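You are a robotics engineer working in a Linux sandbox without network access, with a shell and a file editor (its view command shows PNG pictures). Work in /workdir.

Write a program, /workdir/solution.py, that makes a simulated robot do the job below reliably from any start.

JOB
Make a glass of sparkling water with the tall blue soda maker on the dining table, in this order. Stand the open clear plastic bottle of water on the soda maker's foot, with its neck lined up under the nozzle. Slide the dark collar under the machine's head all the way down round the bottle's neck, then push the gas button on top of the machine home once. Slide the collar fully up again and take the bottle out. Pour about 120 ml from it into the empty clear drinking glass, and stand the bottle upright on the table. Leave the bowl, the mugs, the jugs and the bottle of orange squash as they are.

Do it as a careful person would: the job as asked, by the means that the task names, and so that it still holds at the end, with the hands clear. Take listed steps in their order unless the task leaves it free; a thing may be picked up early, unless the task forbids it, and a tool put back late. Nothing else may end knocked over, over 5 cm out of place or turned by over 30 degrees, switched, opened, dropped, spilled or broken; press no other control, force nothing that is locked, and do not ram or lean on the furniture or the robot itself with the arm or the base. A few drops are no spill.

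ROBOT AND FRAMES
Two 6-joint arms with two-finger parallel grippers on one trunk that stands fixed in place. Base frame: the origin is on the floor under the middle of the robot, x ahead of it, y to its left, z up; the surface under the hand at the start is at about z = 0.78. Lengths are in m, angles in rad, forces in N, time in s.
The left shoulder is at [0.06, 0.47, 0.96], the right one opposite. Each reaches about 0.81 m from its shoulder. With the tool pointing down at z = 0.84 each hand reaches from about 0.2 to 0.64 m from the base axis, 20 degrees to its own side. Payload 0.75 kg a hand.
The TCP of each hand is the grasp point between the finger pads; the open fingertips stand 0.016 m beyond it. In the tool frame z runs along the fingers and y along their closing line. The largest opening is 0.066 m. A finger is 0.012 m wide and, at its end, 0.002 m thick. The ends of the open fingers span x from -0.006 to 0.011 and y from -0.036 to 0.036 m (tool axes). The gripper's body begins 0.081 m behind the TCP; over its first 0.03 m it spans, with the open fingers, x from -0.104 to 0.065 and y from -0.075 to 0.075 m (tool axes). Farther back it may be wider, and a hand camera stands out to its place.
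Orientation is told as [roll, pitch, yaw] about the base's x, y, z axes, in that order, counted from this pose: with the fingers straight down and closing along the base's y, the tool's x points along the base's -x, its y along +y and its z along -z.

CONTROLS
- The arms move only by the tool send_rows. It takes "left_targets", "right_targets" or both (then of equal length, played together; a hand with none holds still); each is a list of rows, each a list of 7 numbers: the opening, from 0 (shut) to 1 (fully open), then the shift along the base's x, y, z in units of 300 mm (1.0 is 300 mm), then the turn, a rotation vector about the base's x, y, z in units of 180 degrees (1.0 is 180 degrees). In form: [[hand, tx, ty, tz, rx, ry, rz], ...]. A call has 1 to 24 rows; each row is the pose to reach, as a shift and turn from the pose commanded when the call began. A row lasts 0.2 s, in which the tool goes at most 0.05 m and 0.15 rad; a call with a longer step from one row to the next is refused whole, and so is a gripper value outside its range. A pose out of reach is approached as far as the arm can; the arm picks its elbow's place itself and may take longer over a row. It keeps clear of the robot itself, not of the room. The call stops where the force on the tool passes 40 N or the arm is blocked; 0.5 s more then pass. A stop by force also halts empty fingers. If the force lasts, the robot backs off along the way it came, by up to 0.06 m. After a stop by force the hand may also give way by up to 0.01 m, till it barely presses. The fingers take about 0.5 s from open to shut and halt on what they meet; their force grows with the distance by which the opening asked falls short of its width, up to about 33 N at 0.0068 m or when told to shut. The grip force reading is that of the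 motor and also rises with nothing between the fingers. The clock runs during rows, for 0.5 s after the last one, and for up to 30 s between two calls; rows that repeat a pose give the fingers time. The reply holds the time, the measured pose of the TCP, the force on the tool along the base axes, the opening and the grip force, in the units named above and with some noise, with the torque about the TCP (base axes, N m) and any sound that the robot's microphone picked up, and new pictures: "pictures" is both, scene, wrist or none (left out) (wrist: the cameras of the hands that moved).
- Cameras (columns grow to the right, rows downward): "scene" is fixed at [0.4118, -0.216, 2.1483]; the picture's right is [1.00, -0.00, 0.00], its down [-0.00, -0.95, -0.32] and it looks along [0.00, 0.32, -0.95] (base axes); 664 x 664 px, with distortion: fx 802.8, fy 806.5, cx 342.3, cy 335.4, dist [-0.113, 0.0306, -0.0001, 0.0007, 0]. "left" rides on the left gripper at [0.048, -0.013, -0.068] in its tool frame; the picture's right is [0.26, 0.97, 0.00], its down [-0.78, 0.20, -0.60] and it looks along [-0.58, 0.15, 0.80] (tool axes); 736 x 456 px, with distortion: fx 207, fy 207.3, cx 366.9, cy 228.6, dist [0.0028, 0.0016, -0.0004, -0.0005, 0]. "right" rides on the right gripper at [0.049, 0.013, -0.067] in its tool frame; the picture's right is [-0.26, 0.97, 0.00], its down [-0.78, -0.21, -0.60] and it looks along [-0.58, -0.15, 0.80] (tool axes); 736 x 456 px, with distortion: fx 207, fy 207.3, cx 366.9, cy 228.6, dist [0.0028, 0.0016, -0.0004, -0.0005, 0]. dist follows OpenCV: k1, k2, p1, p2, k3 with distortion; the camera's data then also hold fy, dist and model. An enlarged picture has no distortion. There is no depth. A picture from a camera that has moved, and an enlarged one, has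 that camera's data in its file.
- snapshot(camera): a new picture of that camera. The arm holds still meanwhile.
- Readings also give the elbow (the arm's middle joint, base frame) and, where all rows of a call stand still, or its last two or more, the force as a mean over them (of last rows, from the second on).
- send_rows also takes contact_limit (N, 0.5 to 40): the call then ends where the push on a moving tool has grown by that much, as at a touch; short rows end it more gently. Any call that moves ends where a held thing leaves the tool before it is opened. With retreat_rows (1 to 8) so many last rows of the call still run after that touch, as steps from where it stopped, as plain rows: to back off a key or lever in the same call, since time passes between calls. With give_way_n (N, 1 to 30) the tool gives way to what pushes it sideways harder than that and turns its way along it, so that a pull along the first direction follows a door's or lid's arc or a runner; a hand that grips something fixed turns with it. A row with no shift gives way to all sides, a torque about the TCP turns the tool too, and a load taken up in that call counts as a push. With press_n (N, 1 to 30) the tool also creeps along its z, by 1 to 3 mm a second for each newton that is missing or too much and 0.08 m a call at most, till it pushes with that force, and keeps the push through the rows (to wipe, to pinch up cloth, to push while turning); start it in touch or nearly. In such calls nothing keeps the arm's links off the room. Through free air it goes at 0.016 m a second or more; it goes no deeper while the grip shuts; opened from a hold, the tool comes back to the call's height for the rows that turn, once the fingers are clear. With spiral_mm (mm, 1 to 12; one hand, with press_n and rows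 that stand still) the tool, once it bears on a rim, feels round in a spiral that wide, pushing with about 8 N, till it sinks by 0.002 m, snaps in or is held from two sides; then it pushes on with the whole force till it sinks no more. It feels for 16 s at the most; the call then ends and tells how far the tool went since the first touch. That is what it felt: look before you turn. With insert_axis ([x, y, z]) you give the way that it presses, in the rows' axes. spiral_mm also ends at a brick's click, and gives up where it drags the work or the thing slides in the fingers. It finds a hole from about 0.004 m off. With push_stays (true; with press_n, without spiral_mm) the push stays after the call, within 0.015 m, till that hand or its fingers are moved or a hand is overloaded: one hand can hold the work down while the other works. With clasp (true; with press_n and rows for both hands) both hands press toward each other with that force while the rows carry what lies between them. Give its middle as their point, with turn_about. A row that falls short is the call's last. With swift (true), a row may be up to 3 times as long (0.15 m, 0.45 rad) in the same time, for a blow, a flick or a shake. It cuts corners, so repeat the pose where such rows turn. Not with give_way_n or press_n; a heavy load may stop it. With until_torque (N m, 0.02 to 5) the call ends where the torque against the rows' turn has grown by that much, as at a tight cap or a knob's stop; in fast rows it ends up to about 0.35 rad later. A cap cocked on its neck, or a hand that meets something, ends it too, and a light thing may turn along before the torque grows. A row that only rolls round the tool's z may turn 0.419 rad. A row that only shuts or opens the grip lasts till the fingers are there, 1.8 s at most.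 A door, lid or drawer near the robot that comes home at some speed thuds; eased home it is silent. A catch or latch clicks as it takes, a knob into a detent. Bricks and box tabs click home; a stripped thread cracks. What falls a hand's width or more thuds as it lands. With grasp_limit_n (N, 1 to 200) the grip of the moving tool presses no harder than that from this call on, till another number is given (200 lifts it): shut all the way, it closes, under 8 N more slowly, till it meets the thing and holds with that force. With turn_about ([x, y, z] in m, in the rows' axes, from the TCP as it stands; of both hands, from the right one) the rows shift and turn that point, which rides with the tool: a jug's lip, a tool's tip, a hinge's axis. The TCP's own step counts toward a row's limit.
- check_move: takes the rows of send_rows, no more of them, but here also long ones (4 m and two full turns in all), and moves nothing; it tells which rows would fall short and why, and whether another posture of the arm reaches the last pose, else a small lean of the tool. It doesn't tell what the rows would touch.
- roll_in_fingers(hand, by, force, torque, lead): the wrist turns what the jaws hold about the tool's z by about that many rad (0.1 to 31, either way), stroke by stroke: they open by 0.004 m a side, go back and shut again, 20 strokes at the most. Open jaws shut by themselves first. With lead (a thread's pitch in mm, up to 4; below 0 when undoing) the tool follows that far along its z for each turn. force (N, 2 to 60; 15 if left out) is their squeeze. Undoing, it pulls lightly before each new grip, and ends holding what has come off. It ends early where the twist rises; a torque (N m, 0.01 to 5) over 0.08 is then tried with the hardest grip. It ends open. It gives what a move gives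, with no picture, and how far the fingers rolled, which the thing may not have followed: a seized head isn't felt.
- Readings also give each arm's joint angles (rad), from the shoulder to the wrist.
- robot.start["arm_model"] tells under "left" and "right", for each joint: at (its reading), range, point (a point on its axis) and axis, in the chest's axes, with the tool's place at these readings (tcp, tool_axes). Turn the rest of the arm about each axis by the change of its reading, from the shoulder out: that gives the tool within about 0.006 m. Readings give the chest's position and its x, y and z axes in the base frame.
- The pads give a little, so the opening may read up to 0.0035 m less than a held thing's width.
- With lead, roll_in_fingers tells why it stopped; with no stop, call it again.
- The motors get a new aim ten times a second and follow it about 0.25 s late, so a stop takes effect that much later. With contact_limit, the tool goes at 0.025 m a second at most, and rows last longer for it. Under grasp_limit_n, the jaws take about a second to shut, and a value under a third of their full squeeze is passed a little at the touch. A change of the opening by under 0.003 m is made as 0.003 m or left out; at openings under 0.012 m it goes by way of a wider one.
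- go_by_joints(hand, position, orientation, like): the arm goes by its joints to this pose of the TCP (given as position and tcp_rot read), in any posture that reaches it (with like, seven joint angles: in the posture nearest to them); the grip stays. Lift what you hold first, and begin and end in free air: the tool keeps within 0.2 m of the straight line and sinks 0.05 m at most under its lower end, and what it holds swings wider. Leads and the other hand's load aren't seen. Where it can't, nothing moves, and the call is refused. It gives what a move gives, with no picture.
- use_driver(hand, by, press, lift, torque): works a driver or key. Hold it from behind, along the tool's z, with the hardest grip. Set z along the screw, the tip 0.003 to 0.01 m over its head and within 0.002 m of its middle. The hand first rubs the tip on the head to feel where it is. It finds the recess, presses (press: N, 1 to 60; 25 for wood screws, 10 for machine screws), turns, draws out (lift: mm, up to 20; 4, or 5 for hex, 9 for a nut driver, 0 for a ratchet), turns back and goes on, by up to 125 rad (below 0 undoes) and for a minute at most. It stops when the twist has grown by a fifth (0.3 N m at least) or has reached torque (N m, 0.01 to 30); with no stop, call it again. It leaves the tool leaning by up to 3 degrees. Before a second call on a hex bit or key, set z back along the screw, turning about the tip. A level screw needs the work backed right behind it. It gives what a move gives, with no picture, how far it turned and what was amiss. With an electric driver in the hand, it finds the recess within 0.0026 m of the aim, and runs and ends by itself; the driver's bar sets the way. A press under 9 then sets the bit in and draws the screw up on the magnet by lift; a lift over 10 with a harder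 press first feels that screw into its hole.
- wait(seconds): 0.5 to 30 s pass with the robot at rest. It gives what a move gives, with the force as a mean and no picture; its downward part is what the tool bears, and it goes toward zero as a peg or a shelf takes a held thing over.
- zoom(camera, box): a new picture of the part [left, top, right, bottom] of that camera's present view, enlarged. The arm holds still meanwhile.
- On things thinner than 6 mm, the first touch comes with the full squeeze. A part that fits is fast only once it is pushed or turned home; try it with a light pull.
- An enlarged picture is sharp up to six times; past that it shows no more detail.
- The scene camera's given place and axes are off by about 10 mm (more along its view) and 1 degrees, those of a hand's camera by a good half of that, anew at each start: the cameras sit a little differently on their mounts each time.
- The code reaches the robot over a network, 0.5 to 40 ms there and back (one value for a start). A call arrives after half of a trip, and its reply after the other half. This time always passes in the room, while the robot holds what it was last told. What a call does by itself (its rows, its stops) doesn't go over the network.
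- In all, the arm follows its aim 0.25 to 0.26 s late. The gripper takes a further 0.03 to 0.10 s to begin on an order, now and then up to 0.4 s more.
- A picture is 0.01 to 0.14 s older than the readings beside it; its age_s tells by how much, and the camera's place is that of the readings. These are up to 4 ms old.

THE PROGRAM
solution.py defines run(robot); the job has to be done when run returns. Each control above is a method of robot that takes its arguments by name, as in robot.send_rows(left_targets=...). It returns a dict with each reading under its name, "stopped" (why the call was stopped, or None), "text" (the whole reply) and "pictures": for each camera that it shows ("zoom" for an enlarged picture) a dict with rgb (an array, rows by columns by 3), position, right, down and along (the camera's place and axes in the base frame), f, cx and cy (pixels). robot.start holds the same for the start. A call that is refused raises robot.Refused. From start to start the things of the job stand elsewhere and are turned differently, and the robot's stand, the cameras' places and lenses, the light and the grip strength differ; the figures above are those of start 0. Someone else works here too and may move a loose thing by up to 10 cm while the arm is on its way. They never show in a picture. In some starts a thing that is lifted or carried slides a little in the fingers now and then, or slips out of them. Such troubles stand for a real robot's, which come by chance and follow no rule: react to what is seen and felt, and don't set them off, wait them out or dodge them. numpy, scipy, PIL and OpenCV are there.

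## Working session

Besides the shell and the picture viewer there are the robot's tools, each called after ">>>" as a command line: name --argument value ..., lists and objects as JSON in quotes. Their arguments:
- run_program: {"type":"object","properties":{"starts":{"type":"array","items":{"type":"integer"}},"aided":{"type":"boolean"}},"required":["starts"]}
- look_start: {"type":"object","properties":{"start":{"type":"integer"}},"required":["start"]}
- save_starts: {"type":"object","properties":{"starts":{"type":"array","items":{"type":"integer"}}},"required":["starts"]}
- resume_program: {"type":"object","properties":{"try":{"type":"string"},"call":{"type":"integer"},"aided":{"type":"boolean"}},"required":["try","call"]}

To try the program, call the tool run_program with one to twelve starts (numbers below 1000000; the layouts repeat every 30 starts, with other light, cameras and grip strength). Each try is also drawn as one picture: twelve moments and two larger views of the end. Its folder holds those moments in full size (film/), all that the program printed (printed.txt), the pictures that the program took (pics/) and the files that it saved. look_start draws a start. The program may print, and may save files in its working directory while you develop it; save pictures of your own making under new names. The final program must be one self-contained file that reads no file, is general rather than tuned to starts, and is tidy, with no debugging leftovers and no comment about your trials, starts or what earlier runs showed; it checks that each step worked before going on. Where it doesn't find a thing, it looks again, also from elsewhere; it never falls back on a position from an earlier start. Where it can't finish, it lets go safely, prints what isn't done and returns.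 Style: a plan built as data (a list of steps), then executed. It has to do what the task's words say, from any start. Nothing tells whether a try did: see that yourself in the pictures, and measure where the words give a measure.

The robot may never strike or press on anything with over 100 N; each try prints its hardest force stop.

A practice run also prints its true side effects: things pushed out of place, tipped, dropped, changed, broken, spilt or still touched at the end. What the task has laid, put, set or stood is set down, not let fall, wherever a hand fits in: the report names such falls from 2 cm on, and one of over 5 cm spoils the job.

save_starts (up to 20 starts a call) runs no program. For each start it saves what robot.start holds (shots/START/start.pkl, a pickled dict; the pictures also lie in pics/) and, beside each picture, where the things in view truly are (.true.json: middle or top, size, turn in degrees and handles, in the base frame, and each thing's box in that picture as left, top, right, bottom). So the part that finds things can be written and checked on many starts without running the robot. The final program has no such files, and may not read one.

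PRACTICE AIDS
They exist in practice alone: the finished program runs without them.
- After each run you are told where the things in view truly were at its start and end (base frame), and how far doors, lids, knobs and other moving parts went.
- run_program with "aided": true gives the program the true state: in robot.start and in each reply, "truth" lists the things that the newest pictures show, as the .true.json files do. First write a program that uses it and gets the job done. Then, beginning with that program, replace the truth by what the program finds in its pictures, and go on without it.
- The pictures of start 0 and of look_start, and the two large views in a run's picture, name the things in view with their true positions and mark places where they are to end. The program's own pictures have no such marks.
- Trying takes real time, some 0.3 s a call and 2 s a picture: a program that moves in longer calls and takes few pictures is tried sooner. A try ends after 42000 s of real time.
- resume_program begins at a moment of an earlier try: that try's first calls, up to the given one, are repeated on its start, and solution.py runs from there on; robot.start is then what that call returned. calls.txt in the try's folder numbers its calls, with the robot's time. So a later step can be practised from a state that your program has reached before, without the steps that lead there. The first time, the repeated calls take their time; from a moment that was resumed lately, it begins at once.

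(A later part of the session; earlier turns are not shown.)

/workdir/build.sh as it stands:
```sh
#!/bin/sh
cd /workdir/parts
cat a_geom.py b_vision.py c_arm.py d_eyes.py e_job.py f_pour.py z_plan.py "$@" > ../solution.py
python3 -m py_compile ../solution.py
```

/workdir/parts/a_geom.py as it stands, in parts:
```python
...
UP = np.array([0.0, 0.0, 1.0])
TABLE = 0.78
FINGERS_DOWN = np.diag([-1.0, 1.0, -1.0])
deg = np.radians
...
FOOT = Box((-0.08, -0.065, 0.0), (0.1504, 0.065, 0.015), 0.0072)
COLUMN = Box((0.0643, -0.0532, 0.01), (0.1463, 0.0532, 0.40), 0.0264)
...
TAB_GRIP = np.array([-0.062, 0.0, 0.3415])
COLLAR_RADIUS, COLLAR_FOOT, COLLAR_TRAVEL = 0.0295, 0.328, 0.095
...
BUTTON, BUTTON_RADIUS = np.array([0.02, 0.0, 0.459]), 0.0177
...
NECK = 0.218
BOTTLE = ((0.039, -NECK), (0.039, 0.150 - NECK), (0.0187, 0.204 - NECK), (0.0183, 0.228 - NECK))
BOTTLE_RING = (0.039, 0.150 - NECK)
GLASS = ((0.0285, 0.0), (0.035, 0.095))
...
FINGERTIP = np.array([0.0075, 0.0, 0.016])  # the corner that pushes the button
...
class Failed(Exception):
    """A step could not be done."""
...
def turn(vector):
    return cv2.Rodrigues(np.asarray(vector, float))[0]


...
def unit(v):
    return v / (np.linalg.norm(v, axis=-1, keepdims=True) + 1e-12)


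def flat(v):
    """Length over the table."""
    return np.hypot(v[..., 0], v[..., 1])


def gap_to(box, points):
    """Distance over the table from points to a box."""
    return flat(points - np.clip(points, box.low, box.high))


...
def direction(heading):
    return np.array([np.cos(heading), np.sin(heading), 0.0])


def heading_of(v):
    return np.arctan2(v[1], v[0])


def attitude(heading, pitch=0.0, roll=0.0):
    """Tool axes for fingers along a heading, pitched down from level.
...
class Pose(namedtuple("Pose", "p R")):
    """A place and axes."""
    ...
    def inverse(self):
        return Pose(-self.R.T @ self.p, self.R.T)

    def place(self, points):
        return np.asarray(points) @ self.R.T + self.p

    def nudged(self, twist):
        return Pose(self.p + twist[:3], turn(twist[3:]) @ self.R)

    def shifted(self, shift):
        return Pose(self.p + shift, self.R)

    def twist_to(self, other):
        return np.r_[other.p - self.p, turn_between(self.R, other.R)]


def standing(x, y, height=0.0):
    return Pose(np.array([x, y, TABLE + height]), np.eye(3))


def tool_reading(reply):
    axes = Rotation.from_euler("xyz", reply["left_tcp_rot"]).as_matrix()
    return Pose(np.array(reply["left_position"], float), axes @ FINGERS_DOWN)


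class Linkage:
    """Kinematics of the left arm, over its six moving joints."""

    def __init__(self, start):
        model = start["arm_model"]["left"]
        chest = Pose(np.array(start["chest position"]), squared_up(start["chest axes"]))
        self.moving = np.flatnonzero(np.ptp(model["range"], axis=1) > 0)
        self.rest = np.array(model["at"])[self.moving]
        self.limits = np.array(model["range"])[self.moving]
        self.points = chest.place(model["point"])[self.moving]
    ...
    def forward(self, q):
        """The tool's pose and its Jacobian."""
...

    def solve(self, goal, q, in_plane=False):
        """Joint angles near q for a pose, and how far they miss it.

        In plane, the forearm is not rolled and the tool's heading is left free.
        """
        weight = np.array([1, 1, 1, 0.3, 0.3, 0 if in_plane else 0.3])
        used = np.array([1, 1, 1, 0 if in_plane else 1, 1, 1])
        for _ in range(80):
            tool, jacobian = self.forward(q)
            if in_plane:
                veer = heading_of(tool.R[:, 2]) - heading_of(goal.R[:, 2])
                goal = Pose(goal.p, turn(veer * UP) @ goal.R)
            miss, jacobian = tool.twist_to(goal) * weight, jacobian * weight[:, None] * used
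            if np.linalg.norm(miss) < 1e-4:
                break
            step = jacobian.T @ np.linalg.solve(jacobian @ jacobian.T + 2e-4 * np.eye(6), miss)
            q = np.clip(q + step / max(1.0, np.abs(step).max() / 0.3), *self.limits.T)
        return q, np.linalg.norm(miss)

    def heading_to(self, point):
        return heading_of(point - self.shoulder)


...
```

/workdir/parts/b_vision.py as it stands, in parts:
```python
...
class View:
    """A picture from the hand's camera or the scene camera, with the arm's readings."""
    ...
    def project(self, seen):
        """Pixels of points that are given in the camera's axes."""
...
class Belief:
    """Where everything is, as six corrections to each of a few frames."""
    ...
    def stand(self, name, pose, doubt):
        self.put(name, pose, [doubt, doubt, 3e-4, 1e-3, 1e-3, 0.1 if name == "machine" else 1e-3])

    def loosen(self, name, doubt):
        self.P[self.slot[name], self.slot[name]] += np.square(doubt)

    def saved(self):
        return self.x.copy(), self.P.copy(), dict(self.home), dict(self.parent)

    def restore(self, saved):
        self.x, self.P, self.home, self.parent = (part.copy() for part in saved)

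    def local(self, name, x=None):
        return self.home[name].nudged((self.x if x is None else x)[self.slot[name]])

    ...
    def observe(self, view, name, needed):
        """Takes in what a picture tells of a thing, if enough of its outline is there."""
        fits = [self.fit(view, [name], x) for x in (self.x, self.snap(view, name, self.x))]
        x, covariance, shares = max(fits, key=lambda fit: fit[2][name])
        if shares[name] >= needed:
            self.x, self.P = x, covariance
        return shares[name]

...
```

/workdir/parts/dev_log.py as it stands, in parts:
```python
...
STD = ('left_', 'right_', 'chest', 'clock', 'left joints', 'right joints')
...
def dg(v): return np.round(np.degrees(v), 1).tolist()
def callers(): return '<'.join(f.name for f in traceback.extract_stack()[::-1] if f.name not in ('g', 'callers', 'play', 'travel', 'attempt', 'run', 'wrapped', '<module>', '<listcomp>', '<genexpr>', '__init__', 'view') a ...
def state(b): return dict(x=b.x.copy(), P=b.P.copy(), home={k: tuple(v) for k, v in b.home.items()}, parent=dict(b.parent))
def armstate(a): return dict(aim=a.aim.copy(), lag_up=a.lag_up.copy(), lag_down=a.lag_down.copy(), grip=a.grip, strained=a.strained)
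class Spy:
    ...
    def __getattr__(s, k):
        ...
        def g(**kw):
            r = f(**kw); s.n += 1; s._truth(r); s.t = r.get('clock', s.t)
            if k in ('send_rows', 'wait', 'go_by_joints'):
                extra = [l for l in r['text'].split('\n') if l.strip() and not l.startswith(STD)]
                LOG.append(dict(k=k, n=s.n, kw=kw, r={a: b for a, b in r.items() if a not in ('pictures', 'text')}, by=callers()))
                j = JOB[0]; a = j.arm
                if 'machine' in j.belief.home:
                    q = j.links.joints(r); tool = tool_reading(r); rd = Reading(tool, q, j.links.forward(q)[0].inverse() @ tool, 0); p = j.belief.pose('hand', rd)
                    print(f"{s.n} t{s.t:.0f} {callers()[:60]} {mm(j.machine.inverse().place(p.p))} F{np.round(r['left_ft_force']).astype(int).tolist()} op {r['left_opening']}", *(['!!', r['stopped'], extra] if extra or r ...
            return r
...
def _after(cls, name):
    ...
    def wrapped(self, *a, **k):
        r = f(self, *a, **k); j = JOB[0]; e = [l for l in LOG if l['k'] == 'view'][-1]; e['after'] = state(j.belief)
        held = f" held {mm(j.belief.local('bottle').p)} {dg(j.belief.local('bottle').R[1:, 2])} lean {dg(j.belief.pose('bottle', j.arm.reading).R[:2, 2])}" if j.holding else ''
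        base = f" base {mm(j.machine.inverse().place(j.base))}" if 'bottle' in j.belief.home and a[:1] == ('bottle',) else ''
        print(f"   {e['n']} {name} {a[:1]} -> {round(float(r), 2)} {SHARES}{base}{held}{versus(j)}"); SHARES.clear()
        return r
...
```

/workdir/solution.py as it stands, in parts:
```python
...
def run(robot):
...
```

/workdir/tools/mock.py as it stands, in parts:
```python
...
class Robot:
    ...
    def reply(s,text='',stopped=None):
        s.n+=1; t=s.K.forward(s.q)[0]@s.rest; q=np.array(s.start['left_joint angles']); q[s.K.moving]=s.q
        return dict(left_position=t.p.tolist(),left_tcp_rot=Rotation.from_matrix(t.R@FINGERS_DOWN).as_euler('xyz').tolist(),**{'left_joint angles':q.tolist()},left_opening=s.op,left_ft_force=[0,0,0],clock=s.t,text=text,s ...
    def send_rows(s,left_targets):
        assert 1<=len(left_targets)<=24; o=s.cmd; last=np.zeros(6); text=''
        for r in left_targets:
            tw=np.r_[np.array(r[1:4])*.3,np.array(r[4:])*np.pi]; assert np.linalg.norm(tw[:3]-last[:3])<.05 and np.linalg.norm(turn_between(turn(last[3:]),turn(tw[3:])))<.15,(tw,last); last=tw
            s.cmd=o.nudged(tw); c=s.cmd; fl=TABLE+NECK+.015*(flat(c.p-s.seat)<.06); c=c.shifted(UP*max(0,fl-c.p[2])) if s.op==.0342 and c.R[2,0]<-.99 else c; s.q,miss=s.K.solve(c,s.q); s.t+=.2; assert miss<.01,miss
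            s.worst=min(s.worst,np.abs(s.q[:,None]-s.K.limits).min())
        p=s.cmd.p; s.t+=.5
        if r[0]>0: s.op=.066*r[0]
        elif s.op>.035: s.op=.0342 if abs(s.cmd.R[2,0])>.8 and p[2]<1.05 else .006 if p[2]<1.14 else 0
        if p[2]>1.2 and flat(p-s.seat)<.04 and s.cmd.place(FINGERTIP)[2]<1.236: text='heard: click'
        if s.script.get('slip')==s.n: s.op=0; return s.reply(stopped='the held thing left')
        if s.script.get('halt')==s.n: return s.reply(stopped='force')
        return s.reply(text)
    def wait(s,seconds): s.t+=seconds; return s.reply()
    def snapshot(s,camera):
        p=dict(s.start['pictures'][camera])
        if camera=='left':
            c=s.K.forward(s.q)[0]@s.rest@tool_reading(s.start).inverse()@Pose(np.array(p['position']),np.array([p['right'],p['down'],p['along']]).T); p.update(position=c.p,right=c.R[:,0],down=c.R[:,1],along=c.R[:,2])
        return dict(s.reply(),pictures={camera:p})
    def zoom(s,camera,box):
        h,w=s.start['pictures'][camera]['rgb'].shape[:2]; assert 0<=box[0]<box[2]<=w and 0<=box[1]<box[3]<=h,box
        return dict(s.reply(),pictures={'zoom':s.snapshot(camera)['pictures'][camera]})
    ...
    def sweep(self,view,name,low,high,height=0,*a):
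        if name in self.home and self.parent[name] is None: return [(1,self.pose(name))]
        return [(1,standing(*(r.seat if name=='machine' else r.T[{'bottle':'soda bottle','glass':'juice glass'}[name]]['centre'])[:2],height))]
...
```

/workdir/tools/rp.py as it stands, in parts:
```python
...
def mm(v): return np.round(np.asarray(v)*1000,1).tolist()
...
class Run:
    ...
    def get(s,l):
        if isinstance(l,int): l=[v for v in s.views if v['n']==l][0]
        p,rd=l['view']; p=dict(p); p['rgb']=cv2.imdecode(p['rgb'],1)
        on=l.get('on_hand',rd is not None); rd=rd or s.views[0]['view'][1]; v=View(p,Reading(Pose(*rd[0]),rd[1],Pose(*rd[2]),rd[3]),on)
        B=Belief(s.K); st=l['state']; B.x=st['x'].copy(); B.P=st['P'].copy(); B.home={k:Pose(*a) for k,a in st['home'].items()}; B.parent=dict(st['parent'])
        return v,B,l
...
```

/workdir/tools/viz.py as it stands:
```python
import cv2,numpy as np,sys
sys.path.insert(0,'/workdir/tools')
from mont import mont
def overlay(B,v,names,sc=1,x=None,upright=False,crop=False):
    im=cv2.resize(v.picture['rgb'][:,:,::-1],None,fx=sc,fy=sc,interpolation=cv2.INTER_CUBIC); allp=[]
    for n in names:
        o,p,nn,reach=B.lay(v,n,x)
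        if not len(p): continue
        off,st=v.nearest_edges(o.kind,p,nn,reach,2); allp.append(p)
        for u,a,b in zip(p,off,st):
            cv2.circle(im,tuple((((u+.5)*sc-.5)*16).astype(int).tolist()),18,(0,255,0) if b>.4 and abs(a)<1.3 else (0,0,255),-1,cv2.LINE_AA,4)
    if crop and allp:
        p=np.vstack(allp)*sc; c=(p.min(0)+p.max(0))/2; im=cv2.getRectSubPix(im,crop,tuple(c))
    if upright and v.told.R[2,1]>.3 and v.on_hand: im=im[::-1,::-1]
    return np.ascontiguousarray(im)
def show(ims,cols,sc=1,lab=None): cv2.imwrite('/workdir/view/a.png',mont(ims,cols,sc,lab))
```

```bash
cd /workdir/parts; cp -r ../parts ../parts_017; python3 - <<'E'
import re
s=open('a_geom.py').read()
s=s.replace("BOTTLE = ((0.039, -NECK), (0.039, 0.150 - NECK), (0.0187, 0.204 - NECK), (0.0183, 0.228 - NECK))\nBOTTLE_RING = (0.039, 0.150 - NECK)",
"BOTTLE = ((0.0383, -NECK), (0.0383, 0.150 - NECK), (0.0185, 0.204 - NECK), (0.0181, 0.228 - NECK))\nBOTTLE_RING = (0.0384, 0.150 - NECK)")
s=s.replace('''class Linkage:
    """Kinematics''','''# Ways to reach a pose: the joints that move, and the weight of each part of the miss.
Mode = namedtuple("Mode", "joints weights")
FREELY = Mode((1, 1, 1, 1, 1, 1), (1, 1, 1, 0.3, 0.3, 0.3))
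IN_PLANE = Mode((1, 1, 1, 0, 1, 1), (1, 1, 1, 0.3, 0.3, 0))  # no forearm roll, any heading
BY_FOREARM = Mode((1, 0, 1, 0, 1, 0), (1, 1, 1, 0, 0, 0))    # the shoulder rests, any pitch


class Linkage:
    """Kinematics''')
a=s.index('    def solve(self, goal, q, in_plane=False):'); b=s.index('            if np.linalg.norm(miss) < 1e-4:')
s=s[:a]+'''    def solve(self, goal, q, mode=FREELY):
        """Joint angles near q for a pose, and how far they miss it."""
        weights = np.array(mode.weights)
        for _ in range(80):
            tool, jacobian = self.forward(q)
            if mode is IN_PLANE:
                veer = heading_of(tool.R[:, 2]) - heading_of(goal.R[:, 2])
                goal = Pose(goal.p, turn(veer * UP) @ goal.R)
            miss, jacobian = tool.twist_to(goal) * weights, jacobian * np.outer(weights, mode.joints)
'''+s[b:]
open('a_geom.py','w').write(s)
E
cat > c_arm.py <<'E'


# ---------------------------------------------------------------- the arm

class Arm:
    """Moves the left hand to true poses, allowing for sag, friction and the readings' errors.

    A joint trails its aim by one lag when it turns down and by another when it
    turns up. Both follow from its lever on the hand; the rest is learnt on the way.
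    """

    BIAS = np.array([0, 0.0265, 0, 0, 0, 0])
    SAG = np.array([0, 0.0745, 0.010, 0.038, 0.038, 0])         # per m of lever
    BOTTLE_SAG = np.array([0, 0.022, 0.013, 0.012, 0.012, 0])   # per m of lever
    FRICTION = np.array([0.003, 0.001, 0.0075, 0.003, 0.0045, 0.003])
    DRAG = np.array([0, 0.035, 0, 0, 0, 0])                     # friction per m of lever

    def __init__(self, robot, links, belief):
        self.robot, self.links, self.belief = robot, links, belief
        self.grip, self.clicks, self.strained, self.reading = 1.0, 0, False, None
        self.note(robot.start)
        self.aim, self.trim = self.reading.joints, np.zeros((2, 6))

    def note(self, reply):
        tool, joints = tool_reading(reply), self.links.joints(reply)
        if self.reading is not None:
            moved = np.abs(joints - self.reading.joints).max()
            self.belief.loosen("joints", min(0.001 + 0.03 * moved, 0.015))
            self.clicks += "click" in reply["text"]
        rest = self.links.forward(joints)[0].inverse() @ tool
        self.reply, self.reading = reply, Reading(tool, joints, rest, reply["left_opening"])

    @property
    def pose(self):
        return self.belief.pose("hand", self.reading)

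    @property
    def joints(self):
        return self.reading.joints + self.belief.x[self.belief.slot["joints"]]

    @property
    def holding(self):
        return self.belief.parent.get("bottle") == "hand"

    @property
    def force(self):
        """The size of the upright force on the hand."""
        return abs(self.reply["left_ft_force"][2])

    def solve(self, goal, q, mode=IN_PLANE):
        q, miss = self.links.solve(goal @ self.reading.rest.inverse(), q, mode)
        if miss > 0.003:
            raise Failed("a place is out of reach")
        return q

    # ---- lags

    def lags(self, q):
        """How far the aim leads each joint as it turns down, and as it turns up."""
        lever = self.links.forward(q)[1][2]
        middle = self.BIAS + (self.SAG + self.holding * self.BOTTLE_SAG) * lever
        return middle + np.outer((-1, 1), self.FRICTION + self.DRAG * np.abs(lever)) + self.trim

    def learn(self, fell=False, rose=False):
        """A joint that has just turned shows one of its lags; any other stands between the two."""
        low, high = self.lags(self.reading.joints)
        lag = self.aim - self.reading.joints
        fell, rose = fell | (lag < low), rose | (lag > high)
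        self.trim = self.trim + [fell * (lag - low), rose * (lag - high)]
        widened = self.trim[1] - self.trim[0]
        excess = widened - np.clip(widened, -self.FRICTION - 0.005 * (self.DRAG > 0), 0.008)
        self.trim = self.trim + [excess * rose, -excess * ~rose]

    # ---- commands

    def send(self, aim, reply):
        self.note(reply)
        self.aim = aim
        if reply["stopped"] or "out of reach" in reply["text"]:
            self.aim, self.trim = self.reading.joints, np.zeros((2, 6))
            raise Failed(reply["stopped"] or "a place is out of reach")

    def play(self, aims):
        """Sends one row for each set of joint angles."""
        for first in range(0, len(aims), 20):
            batch, origin = aims[first:first + 20], self.links.forward(self.aim)[0]
            twists = [origin.twist_to(self.links.forward(q)[0]) for q in batch]
            rows = [[self.grip, *map(float, np.r_[t[:3] / 0.3, t[3:] / np.pi])] for t in twists]
            self.send(batch[-1], self.robot.send_rows(left_targets=rows))

    def paced(self, path, pace):
        """Points along a path, up to pace apart, easing in and out."""
        poses = [self.links.forward(q)[0] for q in path]
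        twists = np.array([a.twist_to(b) for a, b in zip(poses, poses[1:])])
        cost = np.maximum(np.linalg.norm(twists[:, :3], axis=1), np.linalg.norm(twists[:, 3:], axis=1) / 3.3)
        cost = np.r_[0, np.cumsum(cost + 1e-9)]
        steps = np.arange(int(cost[-1] / pace) + 2)
        speeds = np.minimum(1, 0.5 * (1 + np.minimum(steps, steps[::-1])))
        marks = np.cumsum(speeds) / speeds.sum() * cost[-1]
        return np.column_stack([np.interp(marks, cost, joint) for joint in np.transpose(path)])

    def travel(self, path, pace, free=True):
        """Follows a path of true joint angles; a joint's slack is taken up before it turns."""
        before = self.reading.joints
        path = np.array(path) + (before - self.joints)
        low, high = self.lags(before)
        slack, aims = (self.aim - before - low) / (high - low), [self.aim]
        slack, self.strained = np.clip(slack, *((0.3, 0.7) if self.strained else (0, 1))), False
        for here, there in zip(path, path[1:]):
            slack = np.where(there - here > 0.0007, np.maximum(slack, 0.92), slack)
            slack = np.where(there - here < -0.0007, np.minimum(slack, 0.08), slack)
            aims += [q + (self.lags(q) * [1 - slack, slack]).sum(0) for q in (here, there)]
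        self.play(self.paced(aims, pace))
        if free:
            moved, last = self.reading.joints - before, path[-1] - path[-2]
            self.learn((moved < -0.004) & (last < 0), (moved > 0.004) & (last > 0))

    def swing(self, q):
        """Takes the empty hand to a posture, joint by joint."""
        aim = q + self.lags(q).mean(0) - self.trim.mean(0) + self.reading.joints - self.joints
        goal, like = self.links.forward(aim)[0] @ self.reading.rest, np.zeros(7)
        like[self.links.moving] = aim
        angles = Rotation.from_matrix(goal.R @ FINGERS_DOWN).as_euler("xyz")
        self.send(aim, self.robot.go_by_joints(hand="left", position=goal.p.tolist(),
                                               orientation=angles.tolist(), like=like.tolist()))
        self.trim, self.strained = np.zeros((2, 6)), False
        self.learn()

    def move(self, goal, pace=0.025, mode=IN_PLANE, free=True):
        """Goes straight to a pose."""
        start, path = self.pose, [self.joints]
        twist = start.twist_to(goal)
        count = 1 + int(max(np.linalg.norm(twist[:3]) / 0.02, np.linalg.norm(twist[3:]) / 0.08))
        for part in np.arange(1, count + 1) / count:
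            path.append(self.solve(start.nudged(part * twist), path[-1], mode))
        self.travel(path, pace, free)

    def settle(self, goal, within=0.001, tries=5):
        """Takes out what sag and friction leave of the way to a pose."""
        for _ in range(tries):
            miss = self.pose.twist_to(self.links.forward(self.solve(goal, self.joints))[0] @ self.reading.rest)
            if np.linalg.norm(miss[:3]) < within and np.linalg.norm(miss[3:]) < 8 * within:
                break
            self.move(goal, 0.015)

    def glide(self, goal, stride=0.025):
        """Goes straight to a pose in short strides, each of which corrects the last."""
        start = self.pose
        twist = start.twist_to(goal)
        count = 1 + int(np.linalg.norm(twist[:3]) / stride)
        for part in np.arange(1, count + 1) / count:
            self.move(start.nudged(part * twist), 0.015)

    def nudge(self, twist, pace, mode):
        """Moves the aim on from where it is, wherever the hand may have got to."""
        goal = self.links.forward(self.aim)[0].nudged(twist)
        self.play(self.paced([self.aim, self.links.solve(goal, self.aim, mode)[0]], pace))

    def push(self, shift, mode=IN_PLANE):
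        """Presses on by a shift; tells whether the hand followed."""
        if not self.strained:
            self.move(self.pose.shifted(0.002 * unit(shift)), 0.01, free=False)
        before, self.strained = self.pose.p, True
        self.nudge(np.r_[shift, 0, 0, 0], 0.006, mode)
        return (self.pose.p - before) @ shift > 0.3 * shift @ shift

    def set_grip(self, grip):
        """Stops pressing, if the arm does, and then moves the fingers."""
        if self.strained:
            self.travel([self.joints] * 2, 0.015, free=False)
        if grip != self.grip:
            self.grip = grip
            self.play([self.aim] * 4)

    def wait(self, seconds):
        self.note(self.robot.wait(seconds=seconds))

    # ---- poses

    def level(self, point, pitch=0.0, roll=0.0):
        """The hand at a point, with the fingers pointing away from the shoulder."""
        return Pose(np.array(point, float), attitude(self.links.heading_to(point), pitch, roll))

    def short_of(self, pose, distance):
        """A pose drawn back towards the shoulder, as far as the arm can fold."""
        room = flat(pose.p - self.links.shoulder) - 0.31
        return pose.shifted(-np.clip(room, 0, distance) * direction(heading_of(pose.R[:, 2])))

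    def rise(self, heading=None, pitch=deg(4)):
        """Folds the arm, with the hand above the bottle and clear of the soda maker."""
        heading = self.links.heading_to(self.pose.p) if heading is None else heading
        point = self.links.shoulder + 0.34 * direction(heading) + (0.16 + 0.05 * pitch) * UP
        self.swing(self.solve(self.level(point, pitch), np.array([-heading, -0.3, 2.5, 0, pitch - 0.7, 0])))

    def go(self, goal):
        """Takes the empty hand to a pose; where it has to swing or tip, it rises first."""
        heading = self.links.heading_to(goal.p)
        if abs(heading - self.links.heading_to(self.pose.p)) > deg(10) or self.pose.R[2, 2] < -0.3:
            self.rise()
            self.rise(heading)
        self.move(goal)
E
cat > d_eyes.py <<'E'


# ---------------------------------------------------------------- looking

class Eyes:
    """Finds things from above, and refines their places with the hand's camera."""

    # The share of an outline that proves a find, by camera.
    NEEDED = {"scene": {"bottle": 0.48, "glass": 0.68}, "left": {"bottle": 0.6, "glass": 0.68}}
    LOOKOUTS = deg([-50, 10, -25])

    def __init__(self, robot, arm, belief):
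        self.robot, self.arm, self.belief = robot, arm, belief
        self.latest = {camera: View(robot.start["pictures"][camera], arm.reading, camera == "left")
                       for camera in ("scene", "left")}

    def view(self, camera):
        picture = self.robot.snapshot(camera=camera)["pictures"][camera]
        self.latest[camera] = View(picture, self.arm.reading, camera == "left")
        return self.latest[camera]

    def close_up(self, camera, point, width=0.38):
        """An enlarged picture round a point. The camera has not moved since its last picture."""
        whole = self.latest[camera]
        seen = self.belief.camera(whole).inverse().place(point)
        half = min(whole.picture["f"] * width / 2 / max(seen[2], 0.1), whole.size.min() / 2)
        centre = np.clip(whole.project(seen), half, whole.size - half)
        box = np.r_[centre - half, centre + half].round().astype(int).tolist()
        return View(self.robot.zoom(camera=camera, box=box)["pictures"]["zoom"], self.arm.reading, whole.on_hand)

    def look(self, *names):
        """Refines the soda maker and these things from the hand; tells whether the last one is there."""
        view = self.view("left")
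        return [self.belief.observe(view, name, 0.33) for name in ("machine", *names)][-1] >= 0.33

    def confirm(self, name):
        if not self.look(*{name} - {"machine"}):
            raise Failed(f"the {name} is not where it was seen")

    def resting(self, name, point):
        """The pose of the bottle or glass if it stands at a point, on the table or on the foot."""
        on_foot = gap_to(FOOT, self.belief.pose("machine").inverse().place(point)) == 0
        return standing(*point[:2], on_foot * FOOT.high[2] + (name == "bottle") * NECK)

    def vacant(self, name, point):
        """Whether the bottle or glass can stand at a point: within reach, and with nothing else there."""
        belief, other = self.belief, "glass" if name == "bottle" else "bottle"
        return (flat(point - self.arm.links.shoulder) < 0.76
                and gap_to(COLUMN, belief.pose("machine").inverse().place(point)) > 0.03
                and (other not in belief.home or flat(belief.pose(other, self.arm.reading).p - point) > 0.06))

    def locate(self, name, near=None, camera="scene"):
        """Searches a hand's breadth round a point, or round where the thing was last seen."""
        belief = self.belief
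        near = self.resting(name, belief.pose(name).p if near is None else near).p
        view = self.close_up(camera, np.r_[near[:2], (TABLE + near[2]) / 2])
        found = belief.sweep(view, name, near[:2] - 0.115, near[:2] + 0.115, near[2] - TABLE, 0.0015, 1.5)
        best = before = belief.saved()
        most = self.NEEDED[camera][name]
        for pose in [pose for _, pose in found if self.vacant(name, pose.p)][:3]:
            belief.restore(before)
            belief.stand(name, self.resting(name, pose.p), 0.003)
            share = belief.observe(view, name, most)
            if share >= most:
                best, most = belief.saved(), share
        belief.restore(best)
        return best is not before

    def views(self):
        """Pictures to search in: as things stand, then with the empty hand at other places."""
        yield "scene", self.view("scene")
        for heading in [] if self.arm.holding else self.LOOKOUTS:
            self.arm.rise()
            self.arm.rise(heading, deg(70))
            yield "scene", self.view("scene")
            yield "left", self.view("left")

    def find_machine(self):
        for camera, view in self.views():
            for _, pose in self.belief.sweep(view, "machine", (0.42, -0.3), (0.8, 0.6), 0.0, 0.01, 3)[:2]:
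                before = self.belief.saved()
                self.belief.stand("machine", pose, 0.03)
                if self.belief.observe(view, "machine", 0.5) >= 0.5:
                    self.belief.loosen("machine", [0.005, 0.005, 0, 0, 0, 0.02])
                    return
                self.belief.restore(before)
        raise Failed("the soda maker is not to be seen")

    def find(self, name):
        """Searches round where the thing was last seen, then all the table in front of the soda maker's back."""
        if name in self.belief.home and self.locate(name):
            return
        x, y, _ = self.belief.pose("machine").p
        for camera, view in self.views():
            if view.on_hand:
                self.belief.observe(view, "machine", 0.4)
            found = self.belief.sweep(view, name, (0.28, y - 0.5), (x + 0.06, y + 0.4), (name == "bottle") * NECK)
            if any(self.locate(name, pose.p, camera) for _, pose in found[:3]):
                return
        raise Failed(f"the {name} is not to be seen")
E
cat > e_job.py <<'E'


# ---------------------------------------------------------------- the job

class Job:
    """The steps. Each checks its result, and can be begun again after recover()."""

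    CARRY = 0.025         # the bottle's base over the table: just clear of the foot
    SEATED = 0.0045       # the most by which the neck may be off the nozzle
    AJAR = 0.55           # the fingers' opening for the collar's tab
    SHOULDER_LAG = 0.052  # beyond this lag the shoulder's motor is near its limit

    def __init__(self, robot):
        self.links = Linkage(robot.start)
        self.belief = Belief(self.links)
        self.arm = Arm(robot, self.links, self.belief)
        self.eyes = Eyes(robot, self.arm, self.belief)
        self.pouring = Pouring(self)
        self.gassed = False

    # ---- places

    @property
    def machine(self):
        return self.belief.pose("machine")

    @property
    def seat(self):
        return self.machine.place(FOOT.high[2] * UP)

    @property
    def base(self):
        """The middle of the bottle's base."""
        return self.belief.pose("bottle", self.arm.reading).place(-NECK * UP)

    @property
    def dropped(self):
        """How far the collar is below its top."""
        return -self.belief.local("collar").p[2]

    def room(self, points):
        """The gap between a bottle at these points and the glass or the soda maker's foot."""
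        to_glass = flat(points - self.belief.pose("glass").p) - GLASS[-1][0]
        return np.minimum(to_glass, gap_to(FOOT, self.machine.inverse().place(points))) - BOTTLE[0][0]

    def strip(self):
        """Points all over the strip of table in front of the soda maker."""
        grid = np.meshgrid(np.arange(-0.24, -0.05, 0.01), np.arange(-0.4, 0.3, 0.01), [0.0])
        points = self.machine.place(np.stack(grid, -1).reshape(-1, 3))
        return points[flat(points - self.links.shoulder) > 0.31]

    def free_spot(self, near, gap):
        spots = self.strip()
        return spots[(flat(spots - near) + 10 * np.maximum(gap - self.room(spots), 0)).argmin()]

    def gate(self):
        """The point beside the foot from which the bottle goes in under the nozzle."""
        angles = deg(np.arange(-30, 61, 5))
        ways = np.array([np.linspace(self.seat, self.machine.place(-0.16 * direction(a)), 12) for a in angles])
        to_glass = flat(ways - self.belief.pose("glass").p).min(1)
        return ways[(np.minimum(to_glass, 0.11) - 0.01 * np.abs(angles - deg(30))).argmax(), -1]

    # ---- handling the bottle

    def upright_at(self, base):
        """The hand's pose that has the held bottle upright, with its base at a point."""
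        held, neck = self.belief.local("bottle"), base + NECK * UP
        axes = self.arm.level(neck).R
        axes = turn(np.cross(axes @ held.R[:, 2], UP)) @ axes
        return Pose(neck - axes @ held.p, axes)

    def hovering_at(self, point):
        """The same, with the base clear of the foot and the mouth clear of the nozzle."""
        height = np.interp(flat(point - self.seat), (0.03, 0.08), (FOOT.high[2] + 0.0065, self.CARRY))
        return self.upright_at(np.r_[point[:2], TABLE + height])

    def see_hold(self):
        """Sees how the bottle hangs in the fingers."""
        self.belief.loosen("bottle", [0.006, 0.0003, 0.002, 0, 0.015, 0.015])
        return self.eyes.look("bottle")

    def check_hold(self):
        if self.arm.reading.opening < 0.028:
            raise Failed("the bottle has slipped out")
        if not self.see_hold() or flat(self.belief.local("bottle").p[[0, 2]]) > 0.0065:
            raise Failed("the bottle has slid in the fingers")

    def reach_neck(self):
        """Brings the open fingers round the bottle's neck, looking on the way whether it is still there."""
        arm, eyes = self.arm, self.eyes

        def neck():
            return arm.level(self.base + NECK * UP)

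        on_table = self.base[2] < TABLE + 0.005
        if on_table:
            eyes.find("bottle")
        arm.go(arm.short_of(neck(), 0.16))
        arm.set_grip(1)
        for distance in (0.16, 0.07):
            arm.settle(arm.short_of(neck(), distance), distance / 50)
            before = self.base
            if on_table:
                eyes.locate("bottle")
            if flat(self.base - before) > 0.02 or not eyes.look("bottle"):
                eyes.find("bottle")
                raise Failed("the bottle has been moved")
        arm.glide(neck())
        eyes.confirm("bottle")
        arm.settle(neck(), 0.0015)

    def pick_up(self):
        arm, belief = self.arm, self.belief
        if arm.holding:
            return
        self.reach_neck()
        arm.set_grip(0)
        if not 0.031 < arm.reading.opening < 0.041:
            raise Failed("the fingers missed the bottle's neck")
        base, held = self.base, arm.pose.inverse() @ belief.pose("bottle")
        belief.put("bottle", Pose(held.p * (1, 0, 1), held.R), [0.002, 0.001, 0.002, 1e-3, 0.02, 0.02], "hand")
        belief.loosen("joints", 0.01)
        arm.move(self.hovering_at(base), 0.008, free=False)
        self.check_hold()

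    def carry(self, goal):
        """Carries the bottle low over the table, round the glass and the foot."""
        if flat(self.base - self.seat) < 0.06:
            self.shift(self.gate())
        self.arm.settle(self.hovering_at(self.base), 0.003, tries=2)
        start, turns = self.base, np.vstack([self.strip(), (self.base + goal) / 2])
        legs = np.concatenate([np.linspace(start, turns, 20), np.linspace(turns, goal, 20)])
        crowding = np.maximum(0.035 - self.room(legs), 0)
        via = turns[(flat(turns - start) + flat(goal - turns) + 10 * (crowding.max(0) + crowding.mean(0))).argmin()]
        straight = flat(via - start) + flat(goal - via) < flat(goal - start) + 0.002
        for point in (goal,) if straight else (via, goal):
            for stop in np.linspace(self.base, point, 2 + int(flat(point - self.base) / 0.12))[1:]:
                self.arm.move(self.hovering_at(stop), 0.015)
                self.check_hold()

    def shift(self, goal):
        """Moves the bottle between the foot and the nozzle, which leave it little play."""
        self.arm.settle(self.hovering_at(self.base), 0.002, tries=3)
        self.check_hold()
        for stop in np.linspace(self.base, goal, 2 + int(flat(goal - self.base) / 0.025))[1:]:
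            self.arm.move(self.hovering_at(stop), 0.015)
            self.check_hold()
            self.arm.settle(self.hovering_at(stop), 0.003, tries=1)

    def set_down(self, spot, within):
        """Lowers the bottle till the hand sinks no more, lets go and backs off."""
        arm = self.arm
        for _ in range(4):
            miss = spot + 0.006 * UP - self.base
            if flat(miss) < within and abs(miss[2]) < 0.003:
                break
            arm.settle(arm.pose.shifted(miss), within, tries=2)
            self.see_hold()
        arm.move(arm.pose.shifted((spot + 0.002 * UP - self.base)[2] * UP), 0.005, free=False)
        for _ in range(8):
            base = self.base
            if not arm.push(-0.004 * UP):
                break
        self.let_go(base, 0.004)

    def let_go(self, base, doubt):
        arm = self.arm
        self.belief.stand("bottle", self.eyes.resting("bottle", base), doubt)
        self.belief.loosen("joints", 0.01)
        arm.set_grip(1)
        arm.glide(arm.short_of(arm.pose, 0.06), 0.03)
        self.eyes.look("bottle")
        arm.move(arm.short_of(arm.pose, 0.1))

    # ---- handling the collar

    def tab(self, pitch=0.0):
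        """The hand's pose with one finger over the collar's tab and one under it."""
        return self.arm.level(self.machine.place(TAB_GRIP - self.dropped * UP), pitch, deg(90))

    def reach_tab(self, pitch):
        arm, eyes = self.arm, self.eyes
        arm.go(arm.short_of(self.tab(pitch), 0.1))
        arm.set_grip(self.AJAR)
        eyes.confirm("collar")
        arm.settle(arm.short_of(self.tab(pitch), 0.04), 0.0015)
        eyes.confirm("collar")
        arm.glide(self.tab(pitch), 0.015)
        arm.settle(self.tab(pitch), 0.0015)

    def drive_tab(self, drop):
        """Presses the gripped tab straight up or down till it stays put at the end of its travel."""
        arm, gripped, stalls = self.arm, self.arm.pose.p, 0
        way = np.sign(self.dropped - drop)
        for _ in range(45):
            went = way * (arm.pose.p - gripped)[2]
            left = abs(self.dropped - drop) - went
            if (stalls >= 2 and left < 0.01 and went > 0.0025) or left < -0.012 or arm.force > 35:
                break
            shift = way * (0.01 if left > 0.02 else 0.005) * UP + 0.3 * (gripped - arm.pose.p) * (1, 1, 0)
            loaded = (arm.reading.joints - arm.aim)[1] > self.SHOULDER_LAG
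            stalls = 0 if arm.push(shift, BY_FOREARM if loaded else IN_PLANE) else stalls + 1

    # ---- steps

    def survey(self):
        self.belief.observe(self.eyes.latest["left"], "fingers", 0.5)
        self.eyes.find_machine()
        self.eyes.find("bottle")
        self.eyes.find("glass")
        self.arm.rise(self.links.heading_to(self.seat))
        self.eyes.confirm("machine")

    def seat_bottle(self):
        self.pick_up()
        if flat(self.base - self.seat) > 0.08:
            self.eyes.locate("glass")
            self.carry(self.gate())
            self.eyes.confirm("machine")
        self.shift(self.seat)
        self.set_down(self.seat, 0.001)
        if flat(self.base - self.seat) > self.SEATED:
            raise Failed("the bottle's neck is not under the nozzle")

    def slide_collar(self, drop):
        """Slides the collar till it is that far below its top."""
        arm, belief = self.arm, self.belief
        if drop and self.dropped < 0.005:
            if not self.eyes.look("bottle") or flat(self.base - self.seat) > 2 * self.SEATED:
                self.seat_bottle()
        # Lifting by the forearm pitches the hand up, so it begins pitched down.
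        self.reach_tab(0.0 if drop else deg(12) * self.dropped / COLLAR_TRAVEL)
        arm.set_grip(0)
        if not 0.003 < arm.reading.opening < 0.014:
            raise Failed("the fingers missed the collar's tab")
        try:
            self.drive_tab(drop)
        finally:
            depth = np.clip(TABLE + TAB_GRIP[2] - arm.pose.p[2], 0, COLLAR_TRAVEL)
            belief.put("collar", Pose(-depth * UP, np.eye(3)), [1e-4, 1e-4, 0.005, 1e-4, 1e-4, 1e-4], "machine")
            belief.loosen("machine", [0.002, 0.002, 0, 0, 0, 0.015])
        arm.set_grip(self.AJAR)
        arm.move(arm.short_of(self.tab(), 0.06), 0.015)
        self.eyes.confirm("collar")
        if abs(self.dropped - drop) > 0.004:
            raise Failed("the collar is not at its stop")
        arm.move(arm.short_of(self.tab(), 0.11))

    def push_button(self):
        """Pushes with the shut fingertips till the button clicks, and home from there."""
        if self.gassed:
            return
        arm = self.arm

        def over(height):
            hand = arm.level(self.machine.place(BUTTON + height * UP), deg(27))
            return hand.shifted(-hand.R @ FINGERTIP)

        arm.go(arm.short_of(arm.level(self.seat + 0.385 * UP), 0.19))
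        arm.set_grip(0)
        arm.swing(arm.solve(arm.short_of(over(0.045), 0.14), arm.joints))
        self.eyes.confirm("machine")
        clicks = arm.clicks
        try:
            arm.move(over(0.035))
            self.eyes.look()
            arm.settle(over(0.022), 0.003)
            for _ in range(25):
                if arm.clicks > clicks or arm.force > 35 or arm.pose.p[2] < over(-0.014).p[2]:
                    break
                arm.push(-0.004 * UP)
            if arm.clicks == clicks:
                raise Failed("the gas button did not click")
            arm.push(-0.009 * UP)
            arm.wait(1.5)
        finally:
            self.gassed = arm.clicks > clicks
            arm.move(over(0.045))
            arm.move(arm.short_of(over(0.045), 0.14))
            arm.rise()

    def take_out(self):
        self.pick_up()
        if self.room(self.base) < 0:
            self.eyes.locate("glass")
            self.shift(self.gate())

    def pour(self, volume):
        self.pouring.run(volume)

    def stand_bottle(self):
        if self.arm.holding or self.room(self.base) < 0 or not self.eyes.locate("bottle"):
            self.pick_up()
            spot = self.free_spot(self.machine.place((-0.15, -0.28, 0)), 0.05)
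            self.carry(spot)
            self.set_down(spot, 0.005)
        self.arm.rise()
        self.eyes.find("bottle")

    def recover(self):
        """Puts down what is held, draws the hand back and looks whether the soda maker is still there."""
        arm = self.arm
        if arm.holding and arm.reading.opening < 0.028:
            self.let_go(self.base, 0.01)
        elif arm.holding:
            front = self.machine.place(np.linspace((0, 0, FOOT.high[2]), (-0.045, 0, FOOT.high[2]), 10))
            spots = np.vstack([front, self.free_spot(self.base, 0.015)])
            spot = spots[flat(spots - self.base).argmin()]
            if flat(spot - self.base) > 0.008:
                arm.glide(self.hovering_at(self.base))
                arm.glide(self.hovering_at(spot))
            self.set_down(spot, 0.01)
        else:
            arm.set_grip(1)
            arm.move(arm.short_of(arm.pose, 0.16))
        arm.rise()
        arm.rise(self.links.heading_to(self.seat))
        if not self.eyes.look():
            self.eyes.find_machine()
E
```

```text
(no output)
```

```bash
cd /workdir/tools; cat > t_cb.py <<'E'
from rp import *
for name,ns in (('017_start0',(233,239)),('017_start7',(81,84)),('017_start17',(106,110))):
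    R=Run(name)
    for n in ns:
        v,B,l=R.get(n); B.observe(v,'machine',.3); s0=B.saved(); out=[]
        for d in ((0,0),(.008,0),(0,.008),(-.015,0),(.03,.03),(-.05,.05)):
            B.restore(s0); B.home['bottle']=B.home['bottle'].shifted([*d,0]); B.loosen('bottle',[.003,.003,0,0,0,0]); s=B.observe(v,'bottle',.3)
            out+=[round(float(s),2),mm(B.pose('machine').inverse().place(B.pose('bottle').p)[:2])]
        print(name,n,*out)
E
python3 t_cb.py
```

```text
017_start0 233 0.57 [-0.4, -0.6] 0.52 [2.7, -0.5] 0.52 [-0.7, 1.5] 0.57 [-2.4, 0.1] 0.28 [32.9, 29.5] 0.29 [-46.6, 51.4]
017_start0 239 0.64 [-0.3, -0.4] 0.62 [1.5, -1.7] 0.64 [-1.6, 0.8] 0.66 [-3.2, 1.8] 0.28 [32.9, 29.5] 0.48 [-40.1, 56.4]
017_start7 81 0.62 [-0.0, 1.5] 0.58 [1.7, 0.8] 0.65 [-0.9, 2.2] 0.6 [-2.4, 1.3] 0.3 [32.3, 29.8] 0.26 [-47.7, 50.0]
017_start7 84 0.65 [0.5, -0.2] 0.64 [2.4, -1.6] 0.65 [-0.7, 1.0] 0.65 [-2.7, 2.1] 0.22 [32.3, 29.8] 0.25 [-47.6, 50.0]
017_start17 106 0.55 [-4.5, -0.7] 0.46 [-2.6, -1.4] 0.51 [-5.2, -0.1] 0.55 [-6.8, 0.2] 0.23 [27.0, 29.6] 0.31 [-60.2, 43.7]
017_start17 110 0.51 [-5.6, -0.9] 0.5 [-3.9, -1.4] 0.53 [-5.5, 0.1] 0.51 [-6.9, -0.3] 0.28 [27.1, 29.6] 0.48 [-52.5, 48.0]
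```

```bash
cd /workdir/parts; python3 - <<'E'
s=open('e_job.py').read()
s=s.replace('''        if drop and self.dropped < 0.005:
            if not self.eyes.look("bottle") or flat(self.base - self.seat) > 2 * self.SEATED:
                self.seat_bottle()
        # Lifting''','''        if drop and self.dropped < 0.005:
            arm.go(arm.short_of(self.tab(), 0.1))
            if not self.eyes.look("bottle") or flat(self.base - self.seat) > 2 * self.SEATED:
                self.seat_bottle()
        # Lifting''')
s=s.replace('''        arm.rise()
        arm.rise(self.links.heading_to(self.seat))
        if not self.eyes.look():
            self.eyes.find_machine()
''','''        arm.rise()
        arm.rise(self.links.heading_to(self.seat))
        if not self.eyes.look():
            self.eyes.find_machine()
''').replace('''        arm = self.arm
        if arm.holding and arm.reading.opening < 0.028:''','''        arm = self.arm
        if "glass" not in self.belief.home:
            return
        if arm.holding and arm.reading.opening < 0.028:''')
open('e_job.py','w').write(s)
s=open('dev_log.py').read()
s=s.replace("lag_up=a.lag_up.copy(), lag_down=a.lag_down.copy(), ","trim=a.trim.copy(), ").replace("if j.holding","if j.arm.holding").replace("'g', 'callers', 'play',","'g', 'callers', 'play', 'send', 'nudge', '_logged_view',")
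s=s.replace("F{np.round(r['left_ft_force']).astype(int).tolist()} op","F{np.round(r['left_ft_force']).astype(int).tolist()} pitch {dg(np.arcsin(-p.R[2,2]))} roll {dg(np.arccos(-tool.R[2,0]))} op")
s=s.replace("if l.strip() and not l.startswith(STD)]","if l.strip() and not l.startswith(STD + ('stops so far',))]")
open('dev_log.py','w').write(s)
E
cat > f_pour.py <<'E'


# ---------------------------------------------------------------- pouring

class Pouring:
    """Pours in short draughts, and reads the water's level in the glass after each.

    The bottle is rolled about the fingers, with its mouth to the left.
    """

    LOOK = deg(62)      # a tilt at which nothing flows and the hand's camera sees into the glass
    FLOW = 31 / deg(1)  # ml for each rad that the bottle is tipped farther

    def __init__(self, job):
        self.job, self.arm, self.eyes, self.belief = job, job.arm, job.eyes, job.belief
        self.heading = self.tilt = self.poured = 0.0
        self.depth = deg(75)  # the greatest roll of the hand so far, as it is read

    def pose(self, tilt):
        """The hand's pose for a tilt: the lip nears the glass as the bottle's body rises over it."""
        held, glass = self.belief.local("bottle"), self.belief.pose("glass").p
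        ahead, left = direction(self.heading), direction(self.heading + np.pi / 2)
        axes, tip = attitude(self.heading), turn(-tilt * ahead)
        axes = tip @ turn(np.cross(axes @ held.R[:, 2], UP)) @ axes
        height = max(0.135, 0.228 * np.cos(tilt) + 0.023 * np.sin(tilt) + Job.CARRY)
        lip = glass - (0.004 + 0.105 * max(0, 1 - tilt / deg(65))) * left - 0.002 * ahead + height * UP
        return Pose(lip - tip @ (0.016 * left + (0.228 - NECK) * UP) - axes @ held.p, axes)

    def choose_heading(self):
        """Points the fingers as straight from the shoulder as the joints' limits allow."""
        links = self.job.links
        for offset in deg(np.arange(0, 76, 12.5)):
            self.heading = links.heading_to(self.belief.pose("glass").p) + offset
            q = links.solve(self.arm.level(self.pose(0).p), self.arm.joints, IN_PLANE)[0]
            for tilt in deg(np.arange(0, 101, 20)):
                q, miss = links.solve(self.pose(tilt), q)
                if miss > 0.001 or np.abs(q[:, None] - links.limits).min() < 0.2:
                    break
            else:
                return
        raise Failed("the glass is out of reach")

    def tip_to(self, tilt, pace=0.015):
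        path = [self.arm.joints]
        for part in np.linspace(self.tilt, tilt, 2 + int(abs(tilt - self.tilt) / 0.08))[1:]:
            path.append(self.arm.solve(self.pose(part), path[-1], FREELY))
        self.tilt = tilt
        self.arm.travel(path, pace)

    def roll(self):
        return np.arccos(-self.arm.reading.tool.R[2, 0])

    def draught(self, depth):
        """Tips the bottle to a roll, the last of the way by the wrist alone, and back again."""
        arm = self.arm
        self.tip_to(self.tilt + depth - deg(5) - self.roll())
        self.tip_to(self.tilt + depth - deg(3) - self.roll(), 0.008)
        for part in (0.8, 1, 1):
            short = depth - self.roll()
            if short > deg(0.1):
                arm.nudge(np.r_[0, 0, 0, -part * short * arm.reading.tool.R[:, 2]], 0.002, FREELY)
        self.depth = max(depth, self.roll())
        arm.wait(2)
        self.tilt += deg(3)
        self.tip_to(self.LOOK, 0.02)
        arm.wait(1)

    def measure(self):
        self.job.check_hold()
        return 0.0

    def fill(self, volume):
        for depth in deg([78, 81, 84, 86, 87.5, 88.5, 89.5, 90.3]):
            self.measure()
            self.draught(depth)
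        self.measure()

    def run(self, volume):
        job, arm = self.job, self.arm
        job.pick_up()
        if not self.eyes.locate("glass"):
            job.carry(job.free_spot(job.machine.place((-0.15, -0.28, 0)), 0.05))
            self.eyes.find("glass")
        self.choose_heading()
        job.carry((self.pose(0) @ self.belief.local("bottle")).p)
        arm.move(self.pose(0), 0.015, FREELY)
        try:
            for tilt in (deg(30), deg(48), self.LOOK):
                self.tip_to(tilt)
                job.check_hold()
            self.fill(volume)
        finally:
            self.tip_to(0.0, 0.02)
            arm.move(job.hovering_at(job.base), 0.015, FREELY)
E
cat > dev_after.py <<'E'
def AFTER(job):
    """views of the glass from above and from the side, to measure the level"""
    arm, eyes = job.arm, job.eyes
    eyes.locate('glass'); g = job.belief.pose('glass').p
    eyes.close_up('scene', g + .04 * UP, .16)
    d = flat(g - job.links.shoulder); h = job.links.heading_to(g)
    try:
        p = job.links.shoulder + max(d - .11, .27) * direction(h - (.45 if d < .42 else 0)); p[2] = TABLE + .19
        arm.rise(job.links.heading_to(p), deg(35)); arm.move(arm.level(p, deg(50)))
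        eyes.look(); eyes.close_up('left', g + .05 * UP, .16)
    except Failed as e: print(e)
    arm.rise(h, deg(35))
E
cd ../tools; python3 - <<'E'
s=open('mock.py').read()
s=s.replace("    def wait(s,seconds)","""    def go_by_joints(s,hand,position,orientation,like):
        g=Pose(np.array(position),Rotation.from_euler('xyz',orientation).as_matrix()@FINGERS_DOWN)@s.rest.inverse(); s.q,miss=s.K.solve(g,np.array(like)[s.K.moving]); assert miss<.002; s.cmd=g; s.t+=3; return s.reply()
    def wait(s,seconds)""")
s=s.replace("s.q,miss=s.K.solve(c,s.q);","c=Pose(np.r_[c.p[:2],np.clip(c.p[2],TABLE+.2465,TABLE+.3415)],c.R) if s.op==.006 else c; s.q,miss=s.K.solve(c,s.q);")
open('mock.py','w').write(s)
E
cd ..; ./build.sh dev_log.py dev_after.py && time python3 tools/mock.py 0,2,6,21 | grep -v "^[0-9]\|^   [0-9t]"
```

```text
Done: find the soda maker, the bottle and the glass.
Trying to stand the bottle under the nozzle: the bottle's neck is not under the nozzle.
Done: stand the bottle under the nozzle.
Done: slide the collar down.
Done: push the gas button.
Done: slide the collar up.
Done: take the bottle out.
Done: pour 120 ml into the glass.
Done: stand the bottle on the table.
== start 0 t 442 calls 413 limit margin 0.08
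Done: find the soda maker, the bottle and the glass.
Done: stand the bottle under the nozzle.
Done: slide the collar down.
Done: push the gas button.
Done: slide the collar up.
Done: take the bottle out.
Done: pour 120 ml into the glass.
Done: stand the bottle on the table.
== start 2 t 373 calls 348 limit margin 0.28
Done: find the soda maker, the bottle and the glass.
Trying to stand the bottle under the nozzle: the bottle's neck is not under the nozzle.
Done: stand the bottle under the nozzle.
Done: slide the collar down.
Done: push the gas button.
Done: slide the collar up.
Done: take the bottle out.
Done: pour 120 ml into the glass.
Done: stand the bottle on the table.
== start 6 t 428 calls 394 limit margin 0.18
Done: find the soda maker, the bottle and the glass.
Done: stand the bottle under the nozzle.
Done: slide the collar down.
Done: push the gas button.
Done: slide the collar up.
Done: take the bottle out.
Done: pour 120 ml into the glass.
Done: stand the bottle on the table.
== start 21 t 380 calls 351 limit margin 0.32
real	0m14.712s
user	0m14.071s
sys	0m0.692s
```

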